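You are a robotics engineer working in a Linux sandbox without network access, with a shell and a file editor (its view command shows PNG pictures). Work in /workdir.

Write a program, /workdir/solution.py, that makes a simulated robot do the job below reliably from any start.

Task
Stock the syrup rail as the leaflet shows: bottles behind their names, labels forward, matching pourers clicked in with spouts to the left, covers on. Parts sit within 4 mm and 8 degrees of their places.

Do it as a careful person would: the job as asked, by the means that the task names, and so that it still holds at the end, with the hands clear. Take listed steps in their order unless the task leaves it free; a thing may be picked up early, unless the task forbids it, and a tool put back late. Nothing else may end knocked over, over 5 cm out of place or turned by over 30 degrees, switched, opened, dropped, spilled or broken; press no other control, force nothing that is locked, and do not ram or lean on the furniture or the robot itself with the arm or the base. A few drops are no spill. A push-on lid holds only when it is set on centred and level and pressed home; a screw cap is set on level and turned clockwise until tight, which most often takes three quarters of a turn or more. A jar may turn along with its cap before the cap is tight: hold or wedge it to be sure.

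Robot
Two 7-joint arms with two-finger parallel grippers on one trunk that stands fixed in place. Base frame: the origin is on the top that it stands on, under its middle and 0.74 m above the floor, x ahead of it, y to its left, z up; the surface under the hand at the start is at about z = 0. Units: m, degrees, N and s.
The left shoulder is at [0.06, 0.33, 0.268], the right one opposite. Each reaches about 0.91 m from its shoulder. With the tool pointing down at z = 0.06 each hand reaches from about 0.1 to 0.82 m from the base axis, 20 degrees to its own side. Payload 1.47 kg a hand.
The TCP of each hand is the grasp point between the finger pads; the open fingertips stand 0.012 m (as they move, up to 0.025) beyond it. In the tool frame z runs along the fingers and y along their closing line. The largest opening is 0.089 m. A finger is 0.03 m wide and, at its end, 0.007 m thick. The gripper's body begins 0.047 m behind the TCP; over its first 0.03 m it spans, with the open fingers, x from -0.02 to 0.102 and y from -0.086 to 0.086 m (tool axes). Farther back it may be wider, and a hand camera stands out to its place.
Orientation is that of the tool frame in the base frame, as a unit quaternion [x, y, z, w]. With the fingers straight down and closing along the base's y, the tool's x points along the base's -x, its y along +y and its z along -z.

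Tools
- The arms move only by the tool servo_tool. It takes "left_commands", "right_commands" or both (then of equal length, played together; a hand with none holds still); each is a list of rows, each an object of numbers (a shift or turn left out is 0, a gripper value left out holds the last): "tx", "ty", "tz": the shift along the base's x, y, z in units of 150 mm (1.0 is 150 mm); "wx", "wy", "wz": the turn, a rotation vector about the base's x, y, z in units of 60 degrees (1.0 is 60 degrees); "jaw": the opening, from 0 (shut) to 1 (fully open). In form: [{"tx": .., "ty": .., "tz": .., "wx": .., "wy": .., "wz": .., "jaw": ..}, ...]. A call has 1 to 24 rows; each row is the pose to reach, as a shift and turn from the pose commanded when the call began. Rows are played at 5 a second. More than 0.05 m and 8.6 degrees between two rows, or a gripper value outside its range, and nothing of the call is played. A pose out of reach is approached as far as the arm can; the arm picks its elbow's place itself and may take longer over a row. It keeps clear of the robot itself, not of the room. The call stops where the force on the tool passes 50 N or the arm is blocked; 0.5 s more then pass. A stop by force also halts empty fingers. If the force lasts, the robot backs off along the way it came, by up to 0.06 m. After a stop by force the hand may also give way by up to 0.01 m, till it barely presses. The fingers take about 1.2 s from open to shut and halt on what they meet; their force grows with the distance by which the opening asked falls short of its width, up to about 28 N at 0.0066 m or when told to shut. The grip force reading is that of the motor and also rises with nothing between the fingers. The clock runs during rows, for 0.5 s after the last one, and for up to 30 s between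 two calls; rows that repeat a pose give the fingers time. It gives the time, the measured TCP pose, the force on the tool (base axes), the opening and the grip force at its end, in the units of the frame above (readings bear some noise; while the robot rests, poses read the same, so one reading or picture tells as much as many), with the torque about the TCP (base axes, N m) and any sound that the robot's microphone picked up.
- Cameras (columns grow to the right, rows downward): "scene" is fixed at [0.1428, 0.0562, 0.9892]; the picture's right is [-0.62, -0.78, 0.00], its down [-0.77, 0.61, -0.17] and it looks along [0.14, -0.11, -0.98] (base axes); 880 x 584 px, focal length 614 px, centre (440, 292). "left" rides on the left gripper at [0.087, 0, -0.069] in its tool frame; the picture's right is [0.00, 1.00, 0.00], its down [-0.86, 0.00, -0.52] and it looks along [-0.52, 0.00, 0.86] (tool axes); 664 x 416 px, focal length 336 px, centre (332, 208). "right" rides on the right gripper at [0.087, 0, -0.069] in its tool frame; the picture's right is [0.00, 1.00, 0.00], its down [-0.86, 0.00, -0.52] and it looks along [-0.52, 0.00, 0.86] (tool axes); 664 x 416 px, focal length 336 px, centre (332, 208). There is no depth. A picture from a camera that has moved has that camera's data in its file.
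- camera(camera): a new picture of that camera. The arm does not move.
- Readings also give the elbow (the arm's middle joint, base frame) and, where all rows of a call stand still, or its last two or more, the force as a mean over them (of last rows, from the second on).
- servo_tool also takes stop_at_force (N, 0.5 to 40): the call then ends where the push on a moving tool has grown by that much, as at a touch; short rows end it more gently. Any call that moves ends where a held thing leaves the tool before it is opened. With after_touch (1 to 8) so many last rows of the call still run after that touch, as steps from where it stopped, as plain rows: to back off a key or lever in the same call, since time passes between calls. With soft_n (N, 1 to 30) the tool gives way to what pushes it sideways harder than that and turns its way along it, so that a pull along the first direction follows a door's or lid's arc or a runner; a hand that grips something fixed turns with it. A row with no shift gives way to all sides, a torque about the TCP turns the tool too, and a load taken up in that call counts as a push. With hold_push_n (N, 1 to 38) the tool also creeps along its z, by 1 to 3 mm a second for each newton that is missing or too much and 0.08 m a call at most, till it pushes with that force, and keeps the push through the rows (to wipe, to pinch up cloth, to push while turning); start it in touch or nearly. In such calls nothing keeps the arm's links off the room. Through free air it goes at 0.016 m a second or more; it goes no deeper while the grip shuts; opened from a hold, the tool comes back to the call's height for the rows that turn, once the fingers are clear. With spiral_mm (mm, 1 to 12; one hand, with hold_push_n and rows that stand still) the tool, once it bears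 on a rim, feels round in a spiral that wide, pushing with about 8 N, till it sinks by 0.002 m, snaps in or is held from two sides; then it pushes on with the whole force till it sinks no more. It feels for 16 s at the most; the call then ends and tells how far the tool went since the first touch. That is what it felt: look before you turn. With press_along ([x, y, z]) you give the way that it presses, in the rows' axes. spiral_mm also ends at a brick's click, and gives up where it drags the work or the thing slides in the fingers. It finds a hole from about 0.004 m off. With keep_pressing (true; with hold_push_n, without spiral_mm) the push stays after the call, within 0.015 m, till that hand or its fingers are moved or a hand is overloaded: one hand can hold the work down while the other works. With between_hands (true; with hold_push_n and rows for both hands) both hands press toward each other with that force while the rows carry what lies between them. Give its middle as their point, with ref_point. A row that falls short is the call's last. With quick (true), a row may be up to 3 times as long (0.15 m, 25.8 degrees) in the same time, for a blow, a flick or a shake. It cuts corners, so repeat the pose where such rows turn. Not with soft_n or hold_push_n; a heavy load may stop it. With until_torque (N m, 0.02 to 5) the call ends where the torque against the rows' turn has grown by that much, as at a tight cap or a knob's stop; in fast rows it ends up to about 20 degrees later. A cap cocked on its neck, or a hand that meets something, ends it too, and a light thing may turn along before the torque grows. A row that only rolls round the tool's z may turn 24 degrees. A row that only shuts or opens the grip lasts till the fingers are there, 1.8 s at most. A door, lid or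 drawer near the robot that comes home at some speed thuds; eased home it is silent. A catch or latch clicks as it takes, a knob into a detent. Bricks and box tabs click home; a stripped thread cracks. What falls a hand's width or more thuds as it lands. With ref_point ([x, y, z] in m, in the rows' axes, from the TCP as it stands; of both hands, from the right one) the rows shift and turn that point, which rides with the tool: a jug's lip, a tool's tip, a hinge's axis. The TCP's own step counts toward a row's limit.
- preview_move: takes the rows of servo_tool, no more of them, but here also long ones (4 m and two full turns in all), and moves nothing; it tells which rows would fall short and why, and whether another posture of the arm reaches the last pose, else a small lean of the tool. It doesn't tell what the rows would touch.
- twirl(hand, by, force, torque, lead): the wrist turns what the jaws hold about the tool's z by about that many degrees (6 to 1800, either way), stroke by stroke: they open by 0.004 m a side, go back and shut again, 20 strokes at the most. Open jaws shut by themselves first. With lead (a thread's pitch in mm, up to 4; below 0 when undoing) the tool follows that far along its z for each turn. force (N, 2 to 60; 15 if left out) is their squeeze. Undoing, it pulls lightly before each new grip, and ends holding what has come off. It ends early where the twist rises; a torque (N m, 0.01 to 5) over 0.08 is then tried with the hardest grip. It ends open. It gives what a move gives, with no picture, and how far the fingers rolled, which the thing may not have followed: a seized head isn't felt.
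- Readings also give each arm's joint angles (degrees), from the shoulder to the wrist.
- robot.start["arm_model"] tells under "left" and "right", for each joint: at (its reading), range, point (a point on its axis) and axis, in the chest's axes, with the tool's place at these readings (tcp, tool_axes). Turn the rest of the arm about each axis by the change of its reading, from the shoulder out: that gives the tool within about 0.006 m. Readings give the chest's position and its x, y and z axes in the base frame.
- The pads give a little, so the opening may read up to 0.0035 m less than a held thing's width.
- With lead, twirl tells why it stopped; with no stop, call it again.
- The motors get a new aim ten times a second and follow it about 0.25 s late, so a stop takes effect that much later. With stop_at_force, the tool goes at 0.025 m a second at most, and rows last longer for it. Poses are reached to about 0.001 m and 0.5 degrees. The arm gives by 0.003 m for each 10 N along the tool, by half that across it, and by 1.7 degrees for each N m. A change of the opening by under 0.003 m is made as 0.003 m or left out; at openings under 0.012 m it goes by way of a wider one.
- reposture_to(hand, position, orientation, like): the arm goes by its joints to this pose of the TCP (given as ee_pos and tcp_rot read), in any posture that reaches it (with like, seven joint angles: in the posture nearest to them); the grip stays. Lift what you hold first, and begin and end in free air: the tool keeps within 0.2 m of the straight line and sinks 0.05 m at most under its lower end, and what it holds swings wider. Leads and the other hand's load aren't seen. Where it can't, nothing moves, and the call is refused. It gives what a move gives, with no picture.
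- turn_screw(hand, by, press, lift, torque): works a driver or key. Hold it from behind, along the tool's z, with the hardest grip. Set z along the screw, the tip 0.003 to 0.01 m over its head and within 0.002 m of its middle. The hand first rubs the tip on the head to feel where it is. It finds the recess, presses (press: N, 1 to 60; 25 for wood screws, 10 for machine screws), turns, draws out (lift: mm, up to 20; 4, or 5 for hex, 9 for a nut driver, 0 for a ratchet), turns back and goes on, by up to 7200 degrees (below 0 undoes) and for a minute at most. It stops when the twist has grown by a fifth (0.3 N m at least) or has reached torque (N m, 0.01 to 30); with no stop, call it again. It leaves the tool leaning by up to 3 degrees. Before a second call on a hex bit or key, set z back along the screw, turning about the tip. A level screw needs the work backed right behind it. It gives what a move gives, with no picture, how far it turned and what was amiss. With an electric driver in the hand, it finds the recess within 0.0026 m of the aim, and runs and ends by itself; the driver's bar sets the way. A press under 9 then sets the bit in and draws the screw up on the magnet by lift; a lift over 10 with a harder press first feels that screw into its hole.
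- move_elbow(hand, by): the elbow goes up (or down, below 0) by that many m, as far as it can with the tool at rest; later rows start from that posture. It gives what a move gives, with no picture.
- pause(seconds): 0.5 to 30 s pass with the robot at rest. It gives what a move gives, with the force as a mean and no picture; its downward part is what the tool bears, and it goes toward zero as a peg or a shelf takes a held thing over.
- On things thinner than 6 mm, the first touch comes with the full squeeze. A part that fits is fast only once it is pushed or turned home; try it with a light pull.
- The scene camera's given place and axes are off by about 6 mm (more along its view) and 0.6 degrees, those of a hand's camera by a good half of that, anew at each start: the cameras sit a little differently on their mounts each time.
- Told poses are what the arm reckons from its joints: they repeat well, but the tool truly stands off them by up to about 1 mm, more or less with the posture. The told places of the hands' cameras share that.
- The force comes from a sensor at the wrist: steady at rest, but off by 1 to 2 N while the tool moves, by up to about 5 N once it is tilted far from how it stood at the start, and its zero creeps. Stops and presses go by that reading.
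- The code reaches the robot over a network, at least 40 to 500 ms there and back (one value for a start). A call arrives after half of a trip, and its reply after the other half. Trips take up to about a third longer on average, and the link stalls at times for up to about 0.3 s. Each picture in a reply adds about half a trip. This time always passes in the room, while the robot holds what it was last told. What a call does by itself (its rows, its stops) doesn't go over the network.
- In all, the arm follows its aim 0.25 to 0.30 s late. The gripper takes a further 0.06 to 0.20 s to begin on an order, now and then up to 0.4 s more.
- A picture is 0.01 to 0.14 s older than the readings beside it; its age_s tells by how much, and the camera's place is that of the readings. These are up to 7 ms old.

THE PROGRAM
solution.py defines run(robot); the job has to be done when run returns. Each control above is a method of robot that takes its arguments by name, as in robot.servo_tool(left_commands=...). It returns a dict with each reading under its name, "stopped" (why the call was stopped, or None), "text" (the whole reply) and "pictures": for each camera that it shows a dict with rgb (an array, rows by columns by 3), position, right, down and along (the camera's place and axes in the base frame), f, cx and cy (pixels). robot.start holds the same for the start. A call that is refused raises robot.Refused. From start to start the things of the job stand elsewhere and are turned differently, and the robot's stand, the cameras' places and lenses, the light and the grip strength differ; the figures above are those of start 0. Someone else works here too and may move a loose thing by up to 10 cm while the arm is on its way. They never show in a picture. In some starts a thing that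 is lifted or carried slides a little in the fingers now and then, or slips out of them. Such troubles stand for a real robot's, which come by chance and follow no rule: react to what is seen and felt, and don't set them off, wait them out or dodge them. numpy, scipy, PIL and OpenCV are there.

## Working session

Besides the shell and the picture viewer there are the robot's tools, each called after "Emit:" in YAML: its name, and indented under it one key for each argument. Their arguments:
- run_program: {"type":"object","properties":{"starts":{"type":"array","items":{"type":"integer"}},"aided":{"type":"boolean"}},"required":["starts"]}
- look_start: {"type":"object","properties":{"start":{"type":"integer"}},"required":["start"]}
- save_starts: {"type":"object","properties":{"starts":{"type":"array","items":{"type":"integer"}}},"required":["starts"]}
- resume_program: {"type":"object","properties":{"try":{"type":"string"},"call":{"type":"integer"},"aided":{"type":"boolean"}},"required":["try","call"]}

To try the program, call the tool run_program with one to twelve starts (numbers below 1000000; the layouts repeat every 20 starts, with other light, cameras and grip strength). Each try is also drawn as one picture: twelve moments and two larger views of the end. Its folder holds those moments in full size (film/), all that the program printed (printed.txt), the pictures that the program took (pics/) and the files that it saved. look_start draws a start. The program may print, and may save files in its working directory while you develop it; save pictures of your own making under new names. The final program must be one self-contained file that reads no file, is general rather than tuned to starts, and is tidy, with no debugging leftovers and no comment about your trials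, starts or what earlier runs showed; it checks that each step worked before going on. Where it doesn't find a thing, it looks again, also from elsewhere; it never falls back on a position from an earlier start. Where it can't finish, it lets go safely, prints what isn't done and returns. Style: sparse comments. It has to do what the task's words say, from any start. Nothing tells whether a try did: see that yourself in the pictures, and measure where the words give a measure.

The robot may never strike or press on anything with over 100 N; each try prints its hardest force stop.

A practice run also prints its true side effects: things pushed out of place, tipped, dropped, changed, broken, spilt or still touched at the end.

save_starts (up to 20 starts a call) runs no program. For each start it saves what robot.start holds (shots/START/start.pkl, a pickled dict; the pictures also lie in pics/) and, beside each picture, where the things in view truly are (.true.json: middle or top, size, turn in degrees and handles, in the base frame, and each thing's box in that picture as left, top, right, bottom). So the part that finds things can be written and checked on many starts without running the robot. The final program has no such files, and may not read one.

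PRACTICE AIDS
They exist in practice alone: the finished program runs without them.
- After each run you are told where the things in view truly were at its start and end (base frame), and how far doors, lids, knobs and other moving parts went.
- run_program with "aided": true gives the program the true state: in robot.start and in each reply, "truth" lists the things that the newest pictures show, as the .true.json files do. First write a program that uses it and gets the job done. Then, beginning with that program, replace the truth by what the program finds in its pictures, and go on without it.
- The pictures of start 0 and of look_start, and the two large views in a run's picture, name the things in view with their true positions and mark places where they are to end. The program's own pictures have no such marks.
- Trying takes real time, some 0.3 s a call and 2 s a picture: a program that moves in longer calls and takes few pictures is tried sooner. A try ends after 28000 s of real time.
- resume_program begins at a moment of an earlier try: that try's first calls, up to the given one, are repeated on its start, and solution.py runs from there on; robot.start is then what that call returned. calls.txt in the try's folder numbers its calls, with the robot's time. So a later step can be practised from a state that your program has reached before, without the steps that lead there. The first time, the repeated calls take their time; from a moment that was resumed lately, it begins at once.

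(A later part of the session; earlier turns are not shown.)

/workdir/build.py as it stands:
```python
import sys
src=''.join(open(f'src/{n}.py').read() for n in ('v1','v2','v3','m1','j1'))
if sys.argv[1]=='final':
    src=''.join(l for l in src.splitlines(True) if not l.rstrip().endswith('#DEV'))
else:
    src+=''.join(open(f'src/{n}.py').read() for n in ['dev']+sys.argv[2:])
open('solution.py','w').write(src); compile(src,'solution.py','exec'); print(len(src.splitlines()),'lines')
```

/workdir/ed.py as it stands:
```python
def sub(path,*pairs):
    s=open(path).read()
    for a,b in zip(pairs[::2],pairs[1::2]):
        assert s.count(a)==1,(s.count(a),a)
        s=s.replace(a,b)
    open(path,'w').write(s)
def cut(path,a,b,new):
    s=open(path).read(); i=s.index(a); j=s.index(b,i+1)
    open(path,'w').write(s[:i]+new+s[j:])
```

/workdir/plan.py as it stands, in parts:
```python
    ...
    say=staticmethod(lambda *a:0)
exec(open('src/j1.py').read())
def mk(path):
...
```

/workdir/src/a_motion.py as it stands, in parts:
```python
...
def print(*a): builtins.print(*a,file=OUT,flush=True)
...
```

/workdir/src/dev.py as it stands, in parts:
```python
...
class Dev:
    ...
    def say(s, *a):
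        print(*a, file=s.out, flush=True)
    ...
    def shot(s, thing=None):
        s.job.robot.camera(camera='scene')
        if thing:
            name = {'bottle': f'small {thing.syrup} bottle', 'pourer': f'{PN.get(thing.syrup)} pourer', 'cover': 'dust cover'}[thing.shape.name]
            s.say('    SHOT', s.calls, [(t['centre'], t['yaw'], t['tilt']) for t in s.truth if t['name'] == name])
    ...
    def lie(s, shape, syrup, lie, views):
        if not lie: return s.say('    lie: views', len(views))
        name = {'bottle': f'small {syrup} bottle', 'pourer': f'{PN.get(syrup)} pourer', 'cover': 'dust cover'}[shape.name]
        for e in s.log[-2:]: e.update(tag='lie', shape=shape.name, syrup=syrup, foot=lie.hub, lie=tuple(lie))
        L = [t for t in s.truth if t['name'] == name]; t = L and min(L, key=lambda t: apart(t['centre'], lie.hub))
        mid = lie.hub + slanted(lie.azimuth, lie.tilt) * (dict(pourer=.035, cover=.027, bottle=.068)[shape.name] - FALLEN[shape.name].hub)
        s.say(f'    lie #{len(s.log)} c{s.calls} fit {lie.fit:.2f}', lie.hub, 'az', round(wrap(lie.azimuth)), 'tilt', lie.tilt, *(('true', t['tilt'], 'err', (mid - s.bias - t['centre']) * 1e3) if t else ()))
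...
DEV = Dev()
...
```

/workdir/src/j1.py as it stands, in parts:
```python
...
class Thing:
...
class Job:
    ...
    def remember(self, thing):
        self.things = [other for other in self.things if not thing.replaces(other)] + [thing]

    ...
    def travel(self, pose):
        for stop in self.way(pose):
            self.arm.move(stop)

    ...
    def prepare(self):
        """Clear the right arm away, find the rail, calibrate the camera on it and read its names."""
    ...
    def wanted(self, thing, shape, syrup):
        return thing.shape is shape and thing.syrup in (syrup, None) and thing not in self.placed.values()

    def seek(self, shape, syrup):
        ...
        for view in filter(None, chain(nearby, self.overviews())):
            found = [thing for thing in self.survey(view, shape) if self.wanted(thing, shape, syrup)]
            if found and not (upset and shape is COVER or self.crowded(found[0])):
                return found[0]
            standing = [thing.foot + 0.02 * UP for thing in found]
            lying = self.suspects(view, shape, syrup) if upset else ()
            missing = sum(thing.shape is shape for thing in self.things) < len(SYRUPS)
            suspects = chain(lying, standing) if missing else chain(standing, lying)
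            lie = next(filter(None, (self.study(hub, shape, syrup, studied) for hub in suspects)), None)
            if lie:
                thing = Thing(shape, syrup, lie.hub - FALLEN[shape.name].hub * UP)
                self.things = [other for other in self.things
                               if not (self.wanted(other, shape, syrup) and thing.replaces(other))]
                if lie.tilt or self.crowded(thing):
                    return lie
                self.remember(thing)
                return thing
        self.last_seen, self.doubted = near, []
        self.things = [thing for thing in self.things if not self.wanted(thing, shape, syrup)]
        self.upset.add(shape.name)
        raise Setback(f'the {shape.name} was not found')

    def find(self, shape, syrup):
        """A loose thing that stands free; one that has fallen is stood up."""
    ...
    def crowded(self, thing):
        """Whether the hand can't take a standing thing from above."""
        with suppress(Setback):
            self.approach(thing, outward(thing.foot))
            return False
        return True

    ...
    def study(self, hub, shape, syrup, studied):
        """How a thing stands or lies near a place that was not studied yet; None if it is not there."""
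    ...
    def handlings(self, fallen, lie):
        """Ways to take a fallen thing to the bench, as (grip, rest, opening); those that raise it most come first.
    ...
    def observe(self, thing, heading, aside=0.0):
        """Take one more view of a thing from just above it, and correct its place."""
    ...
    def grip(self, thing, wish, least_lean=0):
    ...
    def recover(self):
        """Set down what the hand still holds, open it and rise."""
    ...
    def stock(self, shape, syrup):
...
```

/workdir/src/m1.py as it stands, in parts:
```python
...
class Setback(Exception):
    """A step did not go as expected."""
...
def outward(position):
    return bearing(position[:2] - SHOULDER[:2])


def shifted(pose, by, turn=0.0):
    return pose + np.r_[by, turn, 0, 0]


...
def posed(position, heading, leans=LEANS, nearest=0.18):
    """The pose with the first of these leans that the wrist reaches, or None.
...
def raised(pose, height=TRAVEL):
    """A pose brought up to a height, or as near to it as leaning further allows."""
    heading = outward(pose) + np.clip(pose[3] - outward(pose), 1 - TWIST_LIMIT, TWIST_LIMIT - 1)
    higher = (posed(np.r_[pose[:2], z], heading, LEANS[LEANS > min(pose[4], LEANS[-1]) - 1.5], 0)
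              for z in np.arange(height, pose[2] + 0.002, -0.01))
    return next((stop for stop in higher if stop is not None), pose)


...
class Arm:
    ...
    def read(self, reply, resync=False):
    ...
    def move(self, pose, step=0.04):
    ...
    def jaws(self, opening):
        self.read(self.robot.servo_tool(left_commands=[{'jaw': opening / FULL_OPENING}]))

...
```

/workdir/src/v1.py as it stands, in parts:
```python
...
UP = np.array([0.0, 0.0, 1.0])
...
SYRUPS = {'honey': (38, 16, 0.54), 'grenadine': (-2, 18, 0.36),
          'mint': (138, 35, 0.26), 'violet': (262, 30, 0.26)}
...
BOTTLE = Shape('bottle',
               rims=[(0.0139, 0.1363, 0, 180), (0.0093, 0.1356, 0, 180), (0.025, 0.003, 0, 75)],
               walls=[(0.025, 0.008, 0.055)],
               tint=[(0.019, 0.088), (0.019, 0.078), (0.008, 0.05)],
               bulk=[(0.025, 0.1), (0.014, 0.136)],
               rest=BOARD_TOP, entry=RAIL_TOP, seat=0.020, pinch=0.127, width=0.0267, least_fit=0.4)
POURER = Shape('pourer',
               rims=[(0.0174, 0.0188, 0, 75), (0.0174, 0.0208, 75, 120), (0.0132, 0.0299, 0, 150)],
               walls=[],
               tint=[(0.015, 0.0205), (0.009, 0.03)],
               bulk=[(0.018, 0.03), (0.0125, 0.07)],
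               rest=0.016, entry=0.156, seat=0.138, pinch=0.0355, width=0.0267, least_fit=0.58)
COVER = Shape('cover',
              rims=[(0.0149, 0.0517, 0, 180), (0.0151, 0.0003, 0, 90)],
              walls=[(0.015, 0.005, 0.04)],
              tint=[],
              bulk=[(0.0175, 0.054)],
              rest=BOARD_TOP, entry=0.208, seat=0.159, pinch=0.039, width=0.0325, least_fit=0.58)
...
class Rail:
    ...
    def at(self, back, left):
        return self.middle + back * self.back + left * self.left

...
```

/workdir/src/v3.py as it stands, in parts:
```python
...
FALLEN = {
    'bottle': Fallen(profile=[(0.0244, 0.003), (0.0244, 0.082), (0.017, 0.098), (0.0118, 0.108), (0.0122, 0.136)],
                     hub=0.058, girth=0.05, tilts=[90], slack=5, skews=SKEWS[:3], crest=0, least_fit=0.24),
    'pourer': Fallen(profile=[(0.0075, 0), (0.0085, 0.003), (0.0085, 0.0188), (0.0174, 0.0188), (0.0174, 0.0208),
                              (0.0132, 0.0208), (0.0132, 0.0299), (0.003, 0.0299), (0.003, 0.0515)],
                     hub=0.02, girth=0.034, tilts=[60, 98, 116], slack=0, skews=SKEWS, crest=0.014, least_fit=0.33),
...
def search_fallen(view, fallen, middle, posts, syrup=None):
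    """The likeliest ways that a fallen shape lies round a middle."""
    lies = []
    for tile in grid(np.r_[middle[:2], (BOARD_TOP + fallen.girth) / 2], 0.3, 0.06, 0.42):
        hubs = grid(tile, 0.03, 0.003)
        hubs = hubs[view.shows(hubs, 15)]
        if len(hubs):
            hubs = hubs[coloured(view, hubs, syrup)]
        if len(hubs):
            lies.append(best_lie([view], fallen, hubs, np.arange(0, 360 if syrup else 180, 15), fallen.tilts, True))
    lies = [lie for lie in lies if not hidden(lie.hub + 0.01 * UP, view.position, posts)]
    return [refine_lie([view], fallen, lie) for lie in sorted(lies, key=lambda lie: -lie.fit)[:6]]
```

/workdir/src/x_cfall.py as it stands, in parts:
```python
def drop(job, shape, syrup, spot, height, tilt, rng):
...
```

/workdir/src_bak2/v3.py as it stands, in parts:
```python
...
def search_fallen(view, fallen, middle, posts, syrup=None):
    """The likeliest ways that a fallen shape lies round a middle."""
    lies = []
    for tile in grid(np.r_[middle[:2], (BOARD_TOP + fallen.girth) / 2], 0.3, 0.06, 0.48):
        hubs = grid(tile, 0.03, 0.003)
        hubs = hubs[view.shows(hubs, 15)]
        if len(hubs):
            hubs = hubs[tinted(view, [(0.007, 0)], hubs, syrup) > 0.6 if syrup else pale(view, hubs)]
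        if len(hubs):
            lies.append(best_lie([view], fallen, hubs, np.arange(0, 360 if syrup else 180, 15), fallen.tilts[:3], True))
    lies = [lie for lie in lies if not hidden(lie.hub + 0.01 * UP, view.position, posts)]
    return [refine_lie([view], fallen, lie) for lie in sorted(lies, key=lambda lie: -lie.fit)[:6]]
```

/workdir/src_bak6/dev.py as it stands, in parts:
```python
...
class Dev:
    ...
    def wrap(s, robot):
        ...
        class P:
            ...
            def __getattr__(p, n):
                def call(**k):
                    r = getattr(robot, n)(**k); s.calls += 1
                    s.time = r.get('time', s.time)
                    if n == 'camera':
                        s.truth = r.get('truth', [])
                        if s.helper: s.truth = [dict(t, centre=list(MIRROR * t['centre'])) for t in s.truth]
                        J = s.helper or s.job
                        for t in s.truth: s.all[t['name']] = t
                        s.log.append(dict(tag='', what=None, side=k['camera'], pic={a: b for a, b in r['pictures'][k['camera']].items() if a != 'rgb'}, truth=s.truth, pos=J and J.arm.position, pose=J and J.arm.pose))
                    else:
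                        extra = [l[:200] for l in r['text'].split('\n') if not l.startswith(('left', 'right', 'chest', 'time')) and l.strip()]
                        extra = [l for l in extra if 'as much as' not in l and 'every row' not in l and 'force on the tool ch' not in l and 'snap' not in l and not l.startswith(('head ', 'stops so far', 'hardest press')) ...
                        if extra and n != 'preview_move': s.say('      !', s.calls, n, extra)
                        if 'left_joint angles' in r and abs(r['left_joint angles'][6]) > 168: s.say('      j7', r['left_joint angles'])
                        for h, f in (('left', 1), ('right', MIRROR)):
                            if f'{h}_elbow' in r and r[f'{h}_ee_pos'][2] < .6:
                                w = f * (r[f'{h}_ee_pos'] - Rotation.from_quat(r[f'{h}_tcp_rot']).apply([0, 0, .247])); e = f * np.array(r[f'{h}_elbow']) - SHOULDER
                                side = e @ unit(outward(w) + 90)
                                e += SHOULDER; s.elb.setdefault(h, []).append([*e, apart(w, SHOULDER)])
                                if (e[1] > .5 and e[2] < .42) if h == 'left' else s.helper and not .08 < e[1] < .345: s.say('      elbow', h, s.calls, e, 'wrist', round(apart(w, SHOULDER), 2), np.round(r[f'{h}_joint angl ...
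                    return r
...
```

```bash
cd /workdir && cat > e.py <<'E'
from ed import *
j='src/j1.py'
sub(j,'''            lie = next(filter(None, (self.study(hub, shape, syrup, studied) for hub in suspects)), None)
            if lie:
''','''            for lie in filter(None, (self.study(hub, shape, syrup, studied) for hub in suspects)):
''','''                if lie.tilt or self.crowded(thing):
                    return lie
                self.remember(thing)
                return thing
''','''                if not (lie.tilt or self.crowded(thing)):
                    self.remember(thing)
                    return thing
                if self.handlings(FALLEN[shape.name], lie):
                    return lie
''',"f'the {shape.name} was not found'","f'the {shape.name} was not found within reach'")
sub('src/v3.py','0.3, 0.06, 0.42)','0.3, 0.06, 0.48)')
sub('src/dev.py',"abs(r['left_joint angles'][6]) > 168: s.say","abs(r['left_joint angles'][6]) > 168: s.say") 
E
python3 e.py; grep -n "j7" src/dev.py | cut -c1-200; grep -n -B3 -A1 "stopped in row 1[25]" runs/056_start2123/log.txt runs/056_start2131/log.txt | grep -v j7 | cut -c1-220
```

```text
43:                        if 'left_joint angles' in r and (abs(r['left_joint angles'][6]) > 168 or n == 'reposture_to'): s.say('      j7', r['left_joint angles'])
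runs/056_start2123/log.txt-251-    lie #134 c643 fit 0.65 [ 0.208 -0.058  0.031] az 103 tilt 91 true 91 err [ 0.555 -0.235  2.522]
runs/056_start2123/log.txt-252-  right [  0.207  -0.053   0.034 -77.476  55.      0.   ] [  0.21   -0.063   0.047  75.286 -26.      0.   ] 0.052 1 5
runs/056_start2123/log.txt-253-    gripped 0.0312 [ 0.207 -0.054  0.034]
runs/056_start2123/log.txt:254:      ! 654 servo_tool ['heard: thud', 'stopped in row 12 (left hand): the held thing left the tool; the commanded pose is now the measured one']
runs/056_start2123/log.txt-255-    rested 0.0 [ 0.208 -0.058  0.27 ]
runs/056_start2123/log.txt:256:SETBACK stopped in row 12 (left hand): the held thing left the tool; the commanded pose is now the measured one width 0.0463 [  0.208  -0.058   0.15  -16.568  26.401   0.106]
--
runs/056_start2131/log.txt-196-    lie #105 c501 fit 0.53 [0.388 0.058 0.031] az 146 tilt 91 true 91 err [ 0.854 -0.106  2.504]
runs/056_start2131/log.txt-197-  right [  0.389   0.059   0.036  55.722 -10.      0.   ] [   0.208   -0.065    0.034 -169.661  -10.       0.   ] 0.074 1 5
runs/056_start2131/log.txt-198-    gripped 0.0522 [0.389 0.059 0.037]
runs/056_start2131/log.txt:199:      ! 513 servo_tool ['heard: thud', 'stopped in row 15 (left hand): the held thing left the tool; the commanded pose is now the measured one']
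runs/056_start2131/log.txt-200-    rested 0.0 [ 0.208 -0.066  0.056]
runs/056_start2131/log.txt:201:SETBACK stopped in row 15 (left hand): the held thing left the tool; the commanded pose is now the measured one width 0.0465 [   0.208   -0.066    0.15  -169.902    0.114   -0.01 ]Traceback (most recent call last):
  File "/workdir/e.py", line 17, in <module>
    sub('src/dev.py',"abs(r['left_joint angles'][6]) > 168: s.say","abs(r['left_joint angles'][6]) > 168: s.say")
    ~~~^^^^^^^^^^^^^^^^^^^^^^^^^^^^^^^^^^^^^^^^^^^^^^^^^^^^^^^^^^^^^^^^^^^^^^^^^^^^^^^^^^^^^^^^^^^^^^^^^^^^^^^^^^
  File "/workdir/ed.py", line 4, in sub
    assert s.count(a)==1,(s.count(a),a)
           ^^^^^^^^^^^^^
AssertionError: (0, "abs(r['left_joint angles'][6]) > 168: s.say")
```

```bash
cd /workdir && sed -n '/^def _run/,$p' src/x_fall.py; sed -n '1,$p' src/x_bfall.py; sed -n '/    def seek/,/    def find/p' src/j1.py
```

```text
def _run(robot):
    job = Job(robot)
    rng = np.random.default_rng(int(robot.start['pictures']['left']['rgb'].sum()))
    job.prepare()
    for syrup in SYRUPS:
        job.stock(BOTTLE, syrup)
    for shape, syrup in product((POURER, COVER), SYRUPS):
        DEV.step(job, shape, syrup)
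        job.doubted, job.origin = [], None
        if shape is COVER and syrup != 'violet':
            job.stock(shape, syrup); continue
        try:
            if shape is COVER:
                for k in range(3):
                    try:
                        drop(job, shape, syrup, job.rail.at(rng.uniform(-.14, -.12), rng.uniform(-.12, .12)), rng.uniform(0.15, 0.24), rng.choice([10, 25]), rng)
                    except Setback as s:
                        DEV.say('  ', s) if 'test' in str(s) else DEV.say('SETBACK', s, 'width'); job.recover(); DEV.shot(Thing(shape, syrup, 0))
            drop(job, shape, syrup, job.rail.at(rng.uniform(-.14, -.12), rng.uniform(-.12, .12)), rng.uniform(0.15, 0.24), rng.choice([0, 10, 25]), rng)
        except Setback as s:
            DEV.say('  ', s); job.recover(); DEV.shot(Thing(shape, syrup, 0))
        try:
            job.stock(shape, syrup)
        except Setback as s:
            DEV.say('FAILED', s)
            if shape is POURER: return
            break
    job.travel(posed(np.array([0.36, 0.3, 0.33]), -60))


def _run(robot):
    job = Job(robot)
    rng = np.random.default_rng(int(robot.start['pictures']['left']['rgb'].sum()))
    job.prepare()
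    shape = BOTTLE
    for syrup in list(SYRUPS)[:3]:
        job.stock(BOTTLE, syrup)
    syrup = 'violet'
    DEV.step(job, shape, syrup)
    job.doubted, job.origin = [], None
    thing = job.find(shape, syrup)
    job.target = thing
    job.observe(thing, job.arm.pose[3]); job.observe(thing, outward(thing.foot))
    job.grip(thing, outward(thing.foot))
    job.held, job.origin = thing, job.arm.pose
    job.arm.move(shifted(job.arm.pose, 0.025 * UP), step=0.0125)
    job.arm.move(job.arm.pose + [0, 0, 0, rng.uniform(-50, 50), 0, 0])
    job.arm.move(job.arm.pose + [0, 0, 0, 0, rng.choice([-30, 30]), 0])
    job.arm.jaws(0.08); job.arm.move(raised(job.arm.pose)); job.arm.jaws(0)
    job.recover(); DEV.shot(Thing(shape, syrup, 0))
    try:
        job.stock(shape, syrup)
    except Setback as s:
        DEV.say('FAILED', s)
    job.travel(posed(np.array([0.36, 0.3, 0.33]), -60))
    def seek(self, shape, syrup):
        """Look round where a loose thing was last seen, then over the whole board.

        Gives the thing if it stands free, and else its lie.
        """
        upset, syrup, studied = shape.name in self.upset, syrup if shape.tint else None, []
        known = [thing.foot for thing in self.things if self.wanted(thing, shape, syrup)] or [self.last_seen]
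        near = np.r_[np.mean(known, axis=0)[:2], 0.31]
        nearby = (self.look_from(near + 0.03 * unit(heading), heading)
                  for heading in outward(near) + np.array([-45, 50, 135, -130]))
        for view in filter(None, chain(nearby, self.overviews())):
            found = [thing for thing in self.survey(view, shape) if self.wanted(thing, shape, syrup)]
            if found and not (upset and shape is COVER or self.crowded(found[0])):
                return found[0]
            standing = [thing.foot + 0.02 * UP for thing in found]
            lying = self.suspects(view, shape, syrup) if upset else ()
            missing = sum(thing.shape is shape for thing in self.things) < len(SYRUPS)
            suspects = chain(lying, standing) if missing else chain(standing, lying)
            for lie in filter(None, (self.study(hub, shape, syrup, studied) for hub in suspects)):
                thing = Thing(shape, syrup, lie.hub - FALLEN[shape.name].hub * UP)
                self.things = [other for other in self.things
                               if not (self.wanted(other, shape, syrup) and thing.replaces(other))]
                if not (lie.tilt or self.crowded(thing)):
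                    self.remember(thing)
                    return thing
                if self.handlings(FALLEN[shape.name], lie):
                    return lie
        self.last_seen, self.doubted = near, []
        self.things = [thing for thing in self.things if not self.wanted(thing, shape, syrup)]
        self.upset.add(shape.name)
        raise Setback(f'the {shape.name} was not found within reach')

    def find(self, shape, syrup):
```

```bash
cd /workdir && cat > e.py <<'E'
from ed import *
j='src/j1.py'
sub(j,'''    def seek(self''','''    def missing(self, shape):
        """Whether one of the covers, which are all alike, has fallen and is not accounted for."""
        return shape is COVER and shape.name in self.upset and sum(t.shape is shape for t in self.things) < len(SYRUPS)

    def seek(self''','''        known = [thing.foot for thing in self.things if self.wanted(thing, shape, syrup)] or [self.last_seen]
        near = np.r_[np.mean(known, axis=0)[:2], 0.31]
''','''        known = [thing.foot for thing in self.things if self.wanted(thing, shape, syrup) and not self.missing(shape)]
        near = np.r_[np.mean(known or [self.last_seen], axis=0)[:2], 0.31]
''','''            missing = sum(thing.shape is shape for thing in self.things) < len(SYRUPS)
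            suspects = chain(lying, standing) if missing else''','''            suspects = chain(lying, standing) if self.missing(shape) else''')
sub('src/dev.py'," or n == 'reposture_to')",")")
s=open('src/x_cfall.py').read(); s=s[:s.index('def _run')]
open('src/x_all.py','w').write(s+'''def topple(job, shape, syrup, rng):
    thing = job.find(shape, syrup)
    job.target = thing
    job.observe(thing, job.arm.pose[3]); job.observe(thing, outward(thing.foot))
    job.grip(thing, outward(thing.foot))
    job.held, job.origin = thing, job.arm.pose
    job.arm.move(shifted(job.arm.pose, 0.025 * UP), step=0.0125)
    job.arm.move(job.arm.pose + [0, 0, 0, rng.uniform(-50, 50), 0, 0])
    job.arm.move(job.arm.pose + [0, 0, 0, 0, rng.choice([-30, 30]), 0])
    job.arm.jaws(0.08); job.arm.move(raised(job.arm.pose)); job.arm.jaws(0)
    DEV.say('DROPPED bottle')
    raise Setback('test drop')


def _run(robot):
    job = Job(robot)
    rng = np.random.default_rng(int(robot.start['pictures']['left']['rgb'].sum()))
    job.prepare()
    for shape, syrup in product((BOTTLE, POURER, COVER), SYRUPS):
        job.doubted, job.origin = [], None
        try:
            if (shape, syrup) == (BOTTLE, 'violet') and rng.random() < .5:
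                topple(job, shape, syrup, rng)
            elif shape is COVER and syrup != 'violet' or shape is POURER and syrup in ('honey', 'mint'):
                drop(job, shape, syrup, job.rail.at(rng.uniform(-.14, -.12), rng.uniform(-.12, .12)), rng.uniform(0.08, 0.22), rng.choice([10, 25]), rng)
        except (Setback, robot.Refused) as s:
            DEV.say('  ', s); job.recover(); DEV.shot(Thing(shape, syrup, 0))
        try:
            job.stock(shape, syrup)
        except Setback as s:
            DEV.say('FAILED', s)
            break
    job.travel(posed(np.array([0.36, 0.3, 0.33]), -60))
''')
open('dsum.py','w').write('''import sys,glob,ast
for d in sorted(glob.glob(f'runs/{sys.argv[1]}_*')):
    print('\\n==',d,end=' ')
    on=False
    for l in open(d+'/log.txt'):
        if l.startswith('DROPPED'): on=True; print('\\n  drop',l.split()[1],end=' ')
        elif 'lie #' in l: print('L',end='')
        elif l.startswith('  right'): print('R',end='')
        elif l.startswith('    views'): print('v',end='')
        elif l.startswith('== ') and on: print('|',end='')
        elif l.startswith('SETBACK'): print(' <'+l[8:42].replace('the ','')+'> ',end='')
        elif '      !' in l and 'thud' not in l and 'left the tool' not in l or '  elbow' in l: print(' {'+l.strip()[:110]+'} ',end='')
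        elif l.startswith(('FAILED','Traceback')): print(' ',l[:70].strip(),end='')
''')
E
python3 e.py; python3 build.py dev x_all
```

```text
1589 lines
```

Emit:
run_program:
  starts: [2141,2142,2144,2145,2148,2151,2153,2157]
  aided: true

```text
start 2141: the program ran to its end; ended at 638 s after 418 calls; force stops 0; side effects: syrup violet broken; picture: runs/057_start2141/film.png
truly, at the start (base frame, m): small honey bottle middle [0.253, -0.097, 0.08], turned -50.0 degrees; dust cover middle [0.303, -0.321, 0.039], turned -123.0 degrees; small grenadine bottle middle [0.261, -0.18, 0.08], turned -115.0 degrees; dust cover middle [0.322, -0.251, 0.039], turned -90.0 degrees; small mint bottle middle [0.261, 0.07, 0.08], turned -75.0 degrees; dust cover middle [0.38, -0.315, 0.039], turned -90.0 degrees; small violet bottle middle [0.251, -0.013, 0.08], turned -140.0 degrees; dust cover middle [0.392, -0.251, 0.039], turned -90.0 degrees; yellow pourer middle [0.374, 0.18, 0.051], turned -20.0 degrees; red pourer middle [0.316, 0.18, 0.051], turned 110.0 degrees; green pourer middle [0.432, 0.18, 0.051], turned -150.0 degrees; purple pourer middle [0.258, 0.18, 0.051], turned 40.0 degrees; pourer block middle [0.345, 0.18, 0.023], turned -90.0 degrees; syrup rail middle [0.4, -0.055, 0.037], turned -90.0 degrees; black prep board middle [0.355, -0.055, 0.006], turned -90.0 degrees; syrup leaflet middle [0.625, -0.055, 0.133], turned -90.0 degrees
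truly, at the end (base frame, m): small honey bottle middle [0.4, 0.051, 0.088], turned -91.0 degrees; dust cover middle [0.303, -0.321, 0.039], turned -124.0 degrees; small grenadine bottle middle [0.4, -0.019, 0.088], turned -91.0 degrees; dust cover middle [0.322, -0.251, 0.039], turned -90.0 degrees; small mint bottle middle [0.4, -0.089, 0.088], turned -92.0 degrees; dust cover middle [0.38, -0.315, 0.039], turned -90.0 degrees; dust cover middle [0.392, -0.251, 0.039], turned -90.0 degrees; yellow pourer middle [0.374, 0.18, 0.051], turned -21.0 degrees; red pourer middle [0.316, 0.18, 0.051], turned 110.0 degrees; green pourer middle [0.432, 0.178, 0.051], turned -152.0 degrees; purple pourer middle [0.258, 0.18, 0.051], turned 40.0 degrees; pourer block middle [0.345, 0.179, 0.023], turned -90.0 degrees

start 2142: the program ran to its end; ended at 1615 s after 1033 calls; force stops 0; side effects: none; picture: runs/057_start2142/film.png
truly, at the start (base frame, m): small honey bottle middle [0.217, -0.158, 0.08], turned -123.0 degrees; dust cover middle [0.259, -0.381, 0.039], turned -52.0 degrees; small grenadine bottle middle [0.224, -0.234, 0.08], turned -99.0 degrees; dust cover middle [0.272, -0.301, 0.039], turned -90.0 degrees; small mint bottle middle [0.231, 0.023, 0.08], turned 43.0 degrees; dust cover middle [0.322, -0.382, 0.039], turned -57.0 degrees; small violet bottle middle [0.201, -0.063, 0.08], turned -140.0 degrees; dust cover middle [0.342, -0.301, 0.039], turned -90.0 degrees; yellow pourer middle [0.324, 0.13, 0.051], turned -20.0 degrees; red pourer middle [0.266, 0.13, 0.051], turned 110.0 degrees; green pourer middle [0.382, 0.13, 0.051], turned -150.0 degrees; purple pourer middle [0.208, 0.13, 0.051], turned 40.0 degrees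; pourer block middle [0.295, 0.13, 0.023], turned -90.0 degrees; syrup rail middle [0.35, -0.105, 0.037], turned -90.0 degrees; syrup leaflet middle [0.575, -0.105, 0.133], turned -90.0 degrees; black prep board middle [0.305, -0.105, 0.006], turned -90.0 degrees
truly, at the end (base frame, m): small honey bottle middle [0.349, 0.001, 0.088], turned -91.0 degrees; dust cover middle [0.351, -0.14, 0.186], turned -23.0 degrees; small grenadine bottle middle [0.351, -0.07, 0.088], turned -89.0 degrees; dust cover middle [0.351, -0.07, 0.186], turned -70.0 degrees; small mint bottle middle [0.35, -0.139, 0.088], turned -88.0 degrees; dust cover middle [0.349, -0.209, 0.186], turned -49.0 degrees; small violet bottle middle [0.35, -0.209, 0.088], turned -92.0 degrees; dust cover middle [0.349, 0.001, 0.186], turned -103.0 degrees; yellow pourer middle [0.349, 0.001, 0.173], turned -89.0 degrees; red pourer middle [0.351, -0.07, 0.173], turned -90.0 degrees; green pourer middle [0.35, -0.139, 0.173], turned -88.0 degrees; purple pourer middle [0.35, -0.209, 0.173], turned -90.0 degrees; pourer block middle [0.295, 0.13, 0.023], turned -90.0 degrees

start 2144: the program ran to its end; ended at 1859 s after 1188 calls; force stops 0; side effects: none; picture: runs/057_start2144/film.png
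truly, at the start (base frame, m): small honey bottle middle [0.253, -0.147, 0.08], turned -50.0 degrees; dust cover middle [0.31, -0.365, 0.039], turned -90.0 degrees; small grenadine bottle middle [0.261, -0.23, 0.08], turned -115.0 degrees; dust cover middle [0.322, -0.301, 0.039], turned -90.0 degrees; small mint bottle middle [0.261, 0.02, 0.08], turned -75.0 degrees; dust cover middle [0.38, -0.365, 0.039], turned -90.0 degrees; small violet bottle middle [0.251, -0.063, 0.08], turned -140.0 degrees; dust cover middle [0.392, -0.301, 0.039], turned -90.0 degrees; yellow pourer middle [0.374, 0.13, 0.051], turned -20.0 degrees; red pourer middle [0.316, 0.13, 0.051], turned 110.0 degrees; green pourer middle [0.432, 0.13, 0.051], turned -150.0 degrees; purple pourer middle [0.258, 0.13, 0.051], turned 40.0 degrees; syrup leaflet middle [0.625, -0.105, 0.133], turned -90.0 degrees; syrup rail middle [0.4, -0.105, 0.037], turned -90.0 degrees; pourer block middle [0.345, 0.13, 0.023], turned -90.0 degrees; black prep board middle [0.355, -0.105, 0.006], turned -90.0 degrees
truly, at the end (base frame, m): small honey bottle middle [0.399, 0.0, 0.088], turned -88.0 degrees; dust cover middle [0.401, -0.071, 0.186], turned -68.0 degrees; small grenadine bottle middle [0.401, -0.071, 0.088], turned -90.0 degrees; dust cover middle [0.399, 0.0, 0.186], turned -66.0 degrees; small mint bottle middle [0.399, -0.14, 0.088], turned -90.0 degrees; dust cover middle [0.4, -0.21, 0.186], turned -82.0 degrees; small violet bottle middle [0.4, -0.21, 0.088], turned -91.0 degrees; dust cover middle [0.399, -0.14, 0.186], turned 65.0 degrees; yellow pourer middle [0.399, 0.0, 0.173], turned -89.0 degrees; red pourer middle [0.401, -0.071, 0.173], turned -90.0 degrees; green pourer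 middle [0.399, -0.14, 0.173], turned -89.0 degrees; purple pourer middle [0.4, -0.21, 0.173], turned -87.0 degrees; pourer block middle [0.345, 0.13, 0.023], turned -90.0 degrees

start 2145: the program ran to its end; ended at 1299 s after 951 calls; force stops 0; side effects: none; picture: runs/057_start2145/film.png
truly, at the start (base frame, m): small honey bottle middle [0.203, -0.147, 0.08], turned -50.0 degrees; dust cover middle [0.26, -0.365, 0.039], turned -90.0 degrees; small grenadine bottle middle [0.211, -0.23, 0.08], turned -115.0 degrees; dust cover middle [0.285, -0.304, 0.039], turned 164.0 degrees; small mint bottle middle [0.211, 0.02, 0.08], turned -75.0 degrees; dust cover middle [0.33, -0.365, 0.039], turned -90.0 degrees; small violet bottle middle [0.201, -0.063, 0.08], turned -140.0 degrees; dust cover middle [0.356, -0.305, 0.039], turned 120.0 degrees; yellow pourer middle [0.324, 0.13, 0.051], turned -20.0 degrees; red pourer middle [0.266, 0.13, 0.051], turned 110.0 degrees; green pourer middle [0.382, 0.13, 0.051], turned -150.0 degrees; purple pourer middle [0.208, 0.13, 0.051], turned 40.0 degrees; syrup leaflet middle [0.575, -0.105, 0.133], turned -90.0 degrees; syrup rail middle [0.35, -0.105, 0.037], turned -90.0 degrees; black prep board middle [0.305, -0.105, 0.006], turned -90.0 degrees; pourer block middle [0.295, 0.13, 0.023], turned -90.0 degrees
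truly, at the end (base frame, m): small honey bottle middle [0.349, -0.001, 0.088], turned -90.0 degrees; dust cover middle [0.349, -0.209, 0.186], turned -77.0 degrees; small grenadine bottle middle [0.349, -0.07, 0.088], turned -90.0 degrees; dust cover middle [0.349, -0.14, 0.186], turned 127.0 degrees; small mint bottle middle [0.349, -0.14, 0.088], turned -91.0 degrees; dust cover middle [0.35, -0.07, 0.186], turned -79.0 degrees; small violet bottle middle [0.349, -0.21, 0.088], turned -88.0 degrees; dust cover middle [0.349, -0.001, 0.186], turned 131.0 degrees; yellow pourer middle [0.349, -0.001, 0.173], turned -91.0 degrees; red pourer middle [0.349, -0.07, 0.173], turned -88.0 degrees; green pourer middle [0.349, -0.14, 0.173], turned -89.0 degrees; purple pourer middle [0.349, -0.21, 0.173], turned -90.0 degrees; pourer block middle [0.295, 0.13, 0.023], turned -90.0 degrees

start 2148: the program ran to its end; ended at 1435 s after 982 calls; force stops 0; side effects: none; picture: runs/057_start2148/film.png
truly, at the start (base frame, m): small honey bottle middle [0.203, -0.147, 0.08], turned -50.0 degrees; dust cover middle [0.26, -0.365, 0.039], turned -90.0 degrees; small grenadine bottle middle [0.192, -0.235, 0.08], turned 142.0 degrees; dust cover middle [0.272, -0.301, 0.039], turned -90.0 degrees; small mint bottle middle [0.211, 0.02, 0.08], turned -75.0 degrees; dust cover middle [0.33, -0.365, 0.039], turned -90.0 degrees; small violet bottle middle [0.201, -0.063, 0.08], turned -140.0 degrees; dust cover middle [0.356, -0.305, 0.039], turned 163.0 degrees; yellow pourer middle [0.324, 0.13, 0.051], turned -20.0 degrees; red pourer middle [0.266, 0.13, 0.051], turned 110.0 degrees; green pourer middle [0.382, 0.13, 0.051], turned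 -150.0 degrees; purple pourer middle [0.208, 0.13, 0.051], turned 40.0 degrees; syrup leaflet middle [0.575, -0.105, 0.133], turned -90.0 degrees; syrup rail middle [0.35, -0.105, 0.037], turned -90.0 degrees; black prep board middle [0.305, -0.105, 0.006], turned -90.0 degrees; pourer block middle [0.295, 0.13, 0.023], turned -90.0 degrees
truly, at the end (base frame, m): small honey bottle middle [0.351, -0.001, 0.088], turned -90.0 degrees; dust cover middle [0.35, -0.211, 0.186], turned -77.0 degrees; small grenadine bottle middle [0.351, -0.071, 0.088], turned -90.0 degrees; dust cover middle [0.351, -0.071, 0.186], turned -79.0 degrees; small mint bottle middle [0.351, -0.14, 0.088], turned -92.0 degrees; dust cover middle [0.351, -0.141, 0.186], turned 58.0 degrees; small violet bottle middle [0.35, -0.211, 0.088], turned -91.0 degrees; dust cover middle [0.35, -0.001, 0.186], turned 167.0 degrees; yellow pourer middle [0.351, -0.001, 0.173], turned -88.0 degrees; red pourer middle [0.351, -0.071, 0.173], turned -91.0 degrees; green pourer middle [0.351, -0.14, 0.173], turned -93.0 degrees; purple pourer middle [0.35, -0.211, 0.173], turned -92.0 degrees; pourer block middle [0.295, 0.13, 0.023], turned -90.0 degrees

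start 2151: the program crashed; ended at 3006 s after 1612 calls; force stops 0; side effects: syrup cover2 on the floor; picture: runs/057_start2151/film.png
truly, at the start (base frame, m): small honey bottle middle [0.203, -0.147, 0.08], turned -50.0 degrees; small grenadine bottle middle [0.211, -0.23, 0.08], turned -115.0 degrees; dust cover middle [0.255, -0.315, 0.039], turned -25.0 degrees; small mint bottle middle [0.211, 0.02, 0.08], turned -75.0 degrees; dust cover middle [0.33, -0.365, 0.039], turned -90.0 degrees; small violet bottle middle [0.201, -0.063, 0.08], turned -140.0 degrees; dust cover middle [0.342, -0.301, 0.039], turned -90.0 degrees; yellow pourer middle [0.324, 0.13, 0.051], turned -20.0 degrees; red pourer middle [0.266, 0.13, 0.051], turned 110.0 degrees; green pourer middle [0.382, 0.13, 0.051], turned -150.0 degrees; purple pourer middle [0.208, 0.13, 0.051], turned 40.0 degrees; syrup leaflet middle [0.575, -0.105, 0.133], turned -90.0 degrees; syrup rail middle [0.35, -0.105, 0.037], turned -90.0 degrees; black prep board middle [0.305, -0.105, 0.006], turned -90.0 degrees; pourer block middle [0.295, 0.13, 0.023], turned -90.0 degrees
truly, at the end (base frame, m): small honey bottle middle [0.349, 0.0, 0.088], turned -89.0 degrees; dust cover middle [0.35, -0.141, 0.186], turned -164.0 degrees; small grenadine bottle middle [0.349, -0.07, 0.088], turned -90.0 degrees; dust cover middle [0.349, 0.0, 0.186], turned 106.0 degrees; small mint bottle middle [0.351, -0.141, 0.088], turned -94.0 degrees; small violet bottle middle [0.35, -0.21, 0.088], turned -89.0 degrees; dust cover middle [0.349, -0.07, 0.186], turned -139.0 degrees; yellow pourer middle [0.349, 0.0, 0.173], turned -89.0 degrees; red pourer middle [0.349, -0.07,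 0.173], turned -91.0 degrees; green pourer middle [0.351, -0.141, 0.173], turned -89.0 degrees; purple pourer middle [0.35, -0.21, 0.173], turned -91.0 degrees; pourer block middle [0.295, 0.13, 0.023], turned -90.0 degrees
Traceback (most recent call last):
  File "solution.py", line 1534, in run
    _run(DEV.wrap(robot))
    ~~~~^^^^^^^^^^^^^^^^^
  File "solution.py", line 1589, in _run
    job.travel(posed(np.array([0.36, 0.3, 0.33]), -60))
    ~~~~~~~~~~^^^^^^^^^^^^^^^^^^^^^^^^^^^^^^^^^^^^^^^^^
  File "solution.py", line 806, in travel
    self.arm.move(stop)
    ~~~~~~~~~~~~~^^^^^^
  File "solution.py", line 716, in move
    raise Setback(reply['stopped'] or 'the arm fell short')
<run_path>.Setback: the arm fell short

start 2153: the program ran to its end; ended at 1838 s after 1047 calls; force stops 0; side effects: none; picture: runs/057_start2153/film.png
truly, at the start (base frame, m): small honey bottle middle [0.203, -0.147, 0.08], turned -50.0 degrees; dust cover middle [0.26, -0.365, 0.039], turned -90.0 degrees; small grenadine bottle middle [0.211, -0.23, 0.08], turned -115.0 degrees; dust cover middle [0.272, -0.301, 0.039], turned -90.0 degrees; small mint bottle middle [0.211, 0.02, 0.08], turned -75.0 degrees; dust cover middle [0.33, -0.365, 0.039], turned -90.0 degrees; small violet bottle middle [0.201, -0.063, 0.08], turned -140.0 degrees; dust cover middle [0.342, -0.301, 0.039], turned -90.0 degrees; yellow pourer middle [0.324, 0.13, 0.051], turned -20.0 degrees; red pourer middle [0.266, 0.13, 0.051], turned 110.0 degrees; green pourer middle [0.382, 0.13, 0.051], turned -150.0 degrees; purple pourer middle [0.208, 0.13, 0.051], turned 40.0 degrees; syrup leaflet middle [0.575, -0.105, 0.133], turned -90.0 degrees; syrup rail middle [0.35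, -0.105, 0.037], turned -90.0 degrees; pourer block middle [0.295, 0.13, 0.023], turned -90.0 degrees; black prep board middle [0.305, -0.105, 0.006], turned -90.0 degrees
truly, at the end (base frame, m): small honey bottle middle [0.351, -0.001, 0.088], turned -90.0 degrees; dust cover middle [0.35, -0.21, 0.186], turned -78.0 degrees; small grenadine bottle middle [0.351, -0.071, 0.088], turned -92.0 degrees; dust cover middle [0.351, -0.071, 0.186], turned -137.0 degrees; small mint bottle middle [0.351, -0.141, 0.088], turned -91.0 degrees; dust cover middle [0.351, -0.142, 0.186], turned 33.0 degrees; small violet bottle middle [0.35, -0.211, 0.088], turned -89.0 degrees; dust cover middle [0.351, -0.001, 0.186], turned -96.0 degrees; yellow pourer middle [0.351, -0.001, 0.173], turned -91.0 degrees; red pourer middle [0.351, -0.071, 0.173], turned -89.0 degrees; green pourer middle [0.351, -0.141, 0.173], turned -92.0 degrees; purple pourer middle [0.35, -0.211, 0.173], turned -89.0 degrees; pourer block middle [0.295, 0.13, 0.023], turned -90.0 degrees

start 2157: the program ran to its end; ended at 1717 s after 1166 calls; force stops 0; side effects: none; picture: runs/057_start2157/film.png
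truly, at the start (base frame, m): small honey bottle middle [0.203, -0.147, 0.08], turned -50.0 degrees; dust cover middle [0.26, -0.365, 0.039], turned -90.0 degrees; small grenadine bottle middle [0.211, -0.23, 0.08], turned -115.0 degrees; dust cover middle [0.272, -0.301, 0.039], turned -90.0 degrees; small mint bottle middle [0.211, 0.02, 0.08], turned -75.0 degrees; dust cover middle [0.33, -0.365, 0.039], turned -90.0 degrees; small violet bottle middle [0.201, -0.063, 0.08], turned -140.0 degrees; dust cover middle [0.342, -0.301, 0.039], turned -90.0 degrees; yellow pourer middle [0.324, 0.13, 0.051], turned -20.0 degrees; red pourer middle [0.266, 0.13, 0.051], turned 110.0 degrees; green pourer middle [0.382, 0.13, 0.051], turned -150.0 degrees; purple pourer middle [0.208, 0.13, 0.051], turned 40.0 degrees; pourer block middle [0.295, 0.13, 0.023], turned -90.0 degrees; syrup rail middle [0.35, -0.105, 0.037], turned -90.0 degrees; black prep board middle [0.305, -0.105, 0.006], turned -90.0 degrees; syrup leaflet middle [0.575, -0.105, 0.133], turned -90.0 degrees
truly, at the end (base frame, m): small honey bottle middle [0.349, 0.0, 0.088], turned -91.0 degrees; dust cover middle [0.35, -0.211, 0.186], turned -77.0 degrees; small grenadine bottle middle [0.351, -0.071, 0.088], turned -90.0 degrees; dust cover middle [0.352, -0.142, 0.186], turned 96.0 degrees; small mint bottle middle [0.351, -0.141, 0.088], turned -89.0 degrees; dust cover middle [0.352, -0.071, 0.186], turned -109.0 degrees; small violet bottle middle [0.35, -0.211, 0.088], turned -90.0 degrees; dust cover middle [0.349, 0.0, 0.186], turned -137.0 degrees; yellow pourer middle [0.349, 0.0, 0.173], turned -90.0 degrees; red pourer middle [0.351, -0.071, 0.173], turned -88.0 degrees;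 green pourer middle [0.351, -0.141, 0.173], turned -92.0 degrees; purple pourer middle [0.35, -0.211, 0.173], turned -93.0 degrees; pourer block middle [0.295, 0.13, 0.023], turned -90.0 degrees
```

```bash
cd /workdir && cp final_v1.py solution.py; python3 dsum.py 057
```

```text
== runs/057_start2141 
  drop bottle |LLL <bottle was not found within re> LR <arm fell short width 0.0492 [ > LL <stopped in row 15 (left hand): the>  {! 262 servo_tool ['heard: crash']}  <bottle was not found within re>  <bottle was not found within re>  <bottle was not found within re>  <bottle was not found within re>  <bottle was not found within re>   FAILED the bottle was not found within reach
== runs/057_start2142 
  drop pourer |LRLRLR|
  drop pourer |LR <stopped in row 7 (left hand): > LRLR <stopped in row 5 (left hand): > |
  drop cover |LRLL|LL
  drop cover |LLRL|LL
== runs/057_start2144 
  drop pourer |LRLR|
  drop pourer |LR|
  drop cover |LLLLLLRLRLRLRL
  drop cover |LLLLLRLRLRL
  drop cover |LRL|L
== runs/057_start2145 
  drop pourer |LRLR|
  drop pourer |LRLR|
  drop cover |LL
  drop cover |LRLRLL
  drop cover |LRL|L
== runs/057_start2148 
  drop pourer |LRLR|
  drop pourer |LRLR|
  drop cover |LRLL
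  drop cover |LL
  drop cover |LRL|L
== runs/057_start2151 
  drop pourer ||
  drop pourer |LRLRLR|
  drop cover |LRLRLL
  drop cover |LRLRLL
  drop cover |LL|LL <cover was not found within rea> LLvLLLLL <cover was not found within rea> LLvLvLvLL <cover was not found within rea> LvLLLvLLL <cover was not found within rea> LvLLLLLL <cover was not found within rea> LLvLLvLLv <cover was not found within rea> LLvvLvLLLvL <cover was not found within rea> LLvLLv <it found no way there; nothing mov>  {! 1609 reposture_to ['stops so far: 1', 'stopped (left hand): the arm was blocked (arm near the other arm); th}   FAILED it found no way there; nothing moved {! 1611 servo_tool ['stops so far: 1']}   Traceback (most recent call last):
== runs/057_start2153 
  drop pourer |LRLR|
  drop pourer |LRLR <stopped in row 5 (left hand): > | <stopped in row 13 (left hand): the> 
  drop cover |LRLL
  drop cover |LRLL
  drop cover |LRL|L
== runs/057_start2157  <stopped in row 2 (left hand): > 
  drop bottle |
  drop pourer |LRLR <stopped in row 5 (left hand): > |
  drop pourer |LRLR|
  drop cover |LL
  drop cover |LRLRLL
  drop cover |LRLR <stopped in row 7 (left hand): > LR <stopped in row 4 (left hand): > LRLRL|L
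```

```bash
cd /workdir && sed -n '/DROPPED/,$p' runs/057_start2141/log.txt | grep -v "survey \[\]\|fallen? \[\]" | sed 's/array//g' | head -24 | cut -c1-230; echo; tail -32 runs/057_start2151/log.txt | head -16 | sed 's/array//g' | cut -c1-330; sed -n '1598,1612p' runs/057_start2151/calls.txt | cut -c1-150
```

```text
DROPPED bottle
   test drop
    SHOT 147 [([0.288, -0.026, 0.037], -117.0, 90)]
== bottle violet 193.3 call 147
  fallen? [(0.31, ([ 0.3  , -0.026]))]
  fallen? [(0.39, ([ 0.244, -0.005])), (0.34, ([ 0.298, -0.029])), (0.36, ([ 0.261, -0.014]))]
    lie #34 c161 fit 0.24 [ 0.254 -0.008  0.04 ] az 151 tilt 90 true 90 err [-43.095  23.356   2.99 ]
  fallen? [(0.45, ([ 0.275, -0.023])), (0.45, ([ 0.275, -0.023])), (0.3, ([ 0.248, -0.009]))]
    lie #37 c173 fit 0.31 [ 0.28  -0.021  0.035] az -27 tilt 90 true 90 err [ 0.703  0.222 -1.64 ]
  fallen? [(0.65, ([ 0.283, -0.023])), (0.65, ([ 0.282, -0.023])), (0.41, ([ 0.247, -0.004])), (0.35, ([ 0.308, -0.031]))]
    lie #40 c184 fit 0.24 [ 0.289 -0.026  0.04 ] az -26 tilt 90 true 90 err [ 9.732 -4.484  3.097]
  fallen? [(0.51, ([ 0.295, -0.029])), (0.48, ([ 0.253, -0.009])), (0.47, ([ 0.252, -0.009])), (0.34, ([ 0.318, -0.035]))]
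  fallen? [(0.37, ([ 0.299, -0.026])), (0.37, ([ 0.299, -0.026])), (0.31, ([ 0.308, -0.024])), (0.31, ([0.237, 0.004])), (0.31, ([ 0.308, -0.025]))]
  fallen? [(0.45, ([ 0.29 , -0.028])), (0.42, ([ 0.255, -0.013])), (0.38, ([ 0.252, -0.012]))]
  fallen? [(0.45, ([ 0.3  , -0.028])), (0.46, ([ 0.277, -0.018]))]
SETBACK the bottle was not found within reach width 0.0459 [   0.26   -0.06    0.39 -170.      0.      0.  ]
  fallen? [(0.31, ([ 0.301, -0.026]))]
  fallen? [(0.4, ([ 0.245, -0.005])), (0.35, ([ 0.297, -0.029])), (0.36, ([ 0.248, -0.008]))]
    lie #50 c214 fit 0.24 [ 0.254 -0.008  0.04 ] az 150 tilt 90 true 90 err [-42.679  23.471   3.176]
  right [   0.252   -0.006    0.046 -209.616  -25.       0.   ] [  0.259  -0.05    0.072 -80.005  60.      0.   ] 0.068 3 3
    gripped 0.0495 [ 0.252 -0.006  0.046]
    rested 0.0492 [ 0.261 -0.06   0.103]
SETBACK the arm fell short width 0.0492 [  0.261  -0.06    0.15  -79.601  62.793  -1.313]
  fallen? [(0.35, ([0.422, 0.241])), (0.36, ([0.311, 0.352])), (0.35, ([0.419, 0.283])), (0.36, ([0.311, 0.352])), (0.32, ([0.29 , 0.277])), (0.33, ([0.334, 0.323]))]

    lie #318 c1550 fit 0.33 [0.164 0.147 0.009] az -91 tilt 91 true 0 err [-184.782  146.291 -176.624]
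    lie #320 c1558 fit 0.22 [0.269 0.352 0.042] az -179 tilt 91 true 0 err [ -79.966  351.012 -143.678]
    views 0 [0.151 0.289 0.023]
  survey []
  fallen? [(0.41, ([ 0.116, -0.247])), (0.46, ([0.117, 0.07 ])), (0.47, ([0.042, 0.077])), (0.37, ([0.131, 0.003])), (0.39, ([ 0.117, -0.088])), (0.41, ([ 0.112, -0.045]))]
  survey []
  fallen? [(0.45, ([ 0.182, -0.45 ])), (0.45, ([ 0.218, -0.523])), (0.41, ([ 0.445, -0.483])), (0.44, ([ 0.186, -0.436])), (0.4, ([ 0.442, -0.482])), (0.38, ([ 0.265, -0.401]))]
  survey []
  fallen? [(0.52, ([ 0.373, -0.407])), (0.55, ([ 0.442, -0.339])), (0.49, ([ 0.447, -0.485])), (0.52, ([ 0.369, -0.269])), (0.46, ([ 0.378, -0.407])), (0.46, ([ 0.353, -0.359]))]
    lie #325 c1578 fit 0.30 [ 0.448 -0.357  0.017] az 89 tilt 91 true 0 err [  98.513 -217.031 -169.322]
    lie #327 c1587 fit 0.20 [ 0.366 -0.259  0.042] az 9 tilt 91 true 0 err [  16.382 -119.451 -143.56 ]
    views 1 [ 0.373 -0.407  0.023]
  survey []
  fallen? [(0.54, ([ 0.06 , -0.213])), (0.43, ([0.047, 0.127])), (0.43, ([ 0.45 , -0.348])), (0.45, ([ 0.119, -0.081])), (0.41, ([ 0.111, -0.048])), (0.42, ([0.116, 0.135]))]
SETBACK it found no way there; nothing moved width 0.0465 [  -0.039   -0.195    0.3   -190.051    0.       0.   ]
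      ! 1609 reposture_to ['stops so far: 1', 'stopped (left hand): the arm was blocked (arm near the other arm); the commanded pose is now the measured one']
1598 2981.8 s servo_tool
1599 2985.1 s servo_tool
1600 2985.5 s camera
1601 2986.2 s preview_move
1602 2988.5 s servo_tool
1603 2991.8 s servo_tool
1604 2993.7 s servo_tool
1605 2994.0 s camera
1606 2997.0 s servo_tool
1607 2997.8 s camera
1608 2999.1 s servo_tool
1609 3000.3 s reposture_to
1610 3000.7 s camera
1611 3005.6 s servo_tool
```

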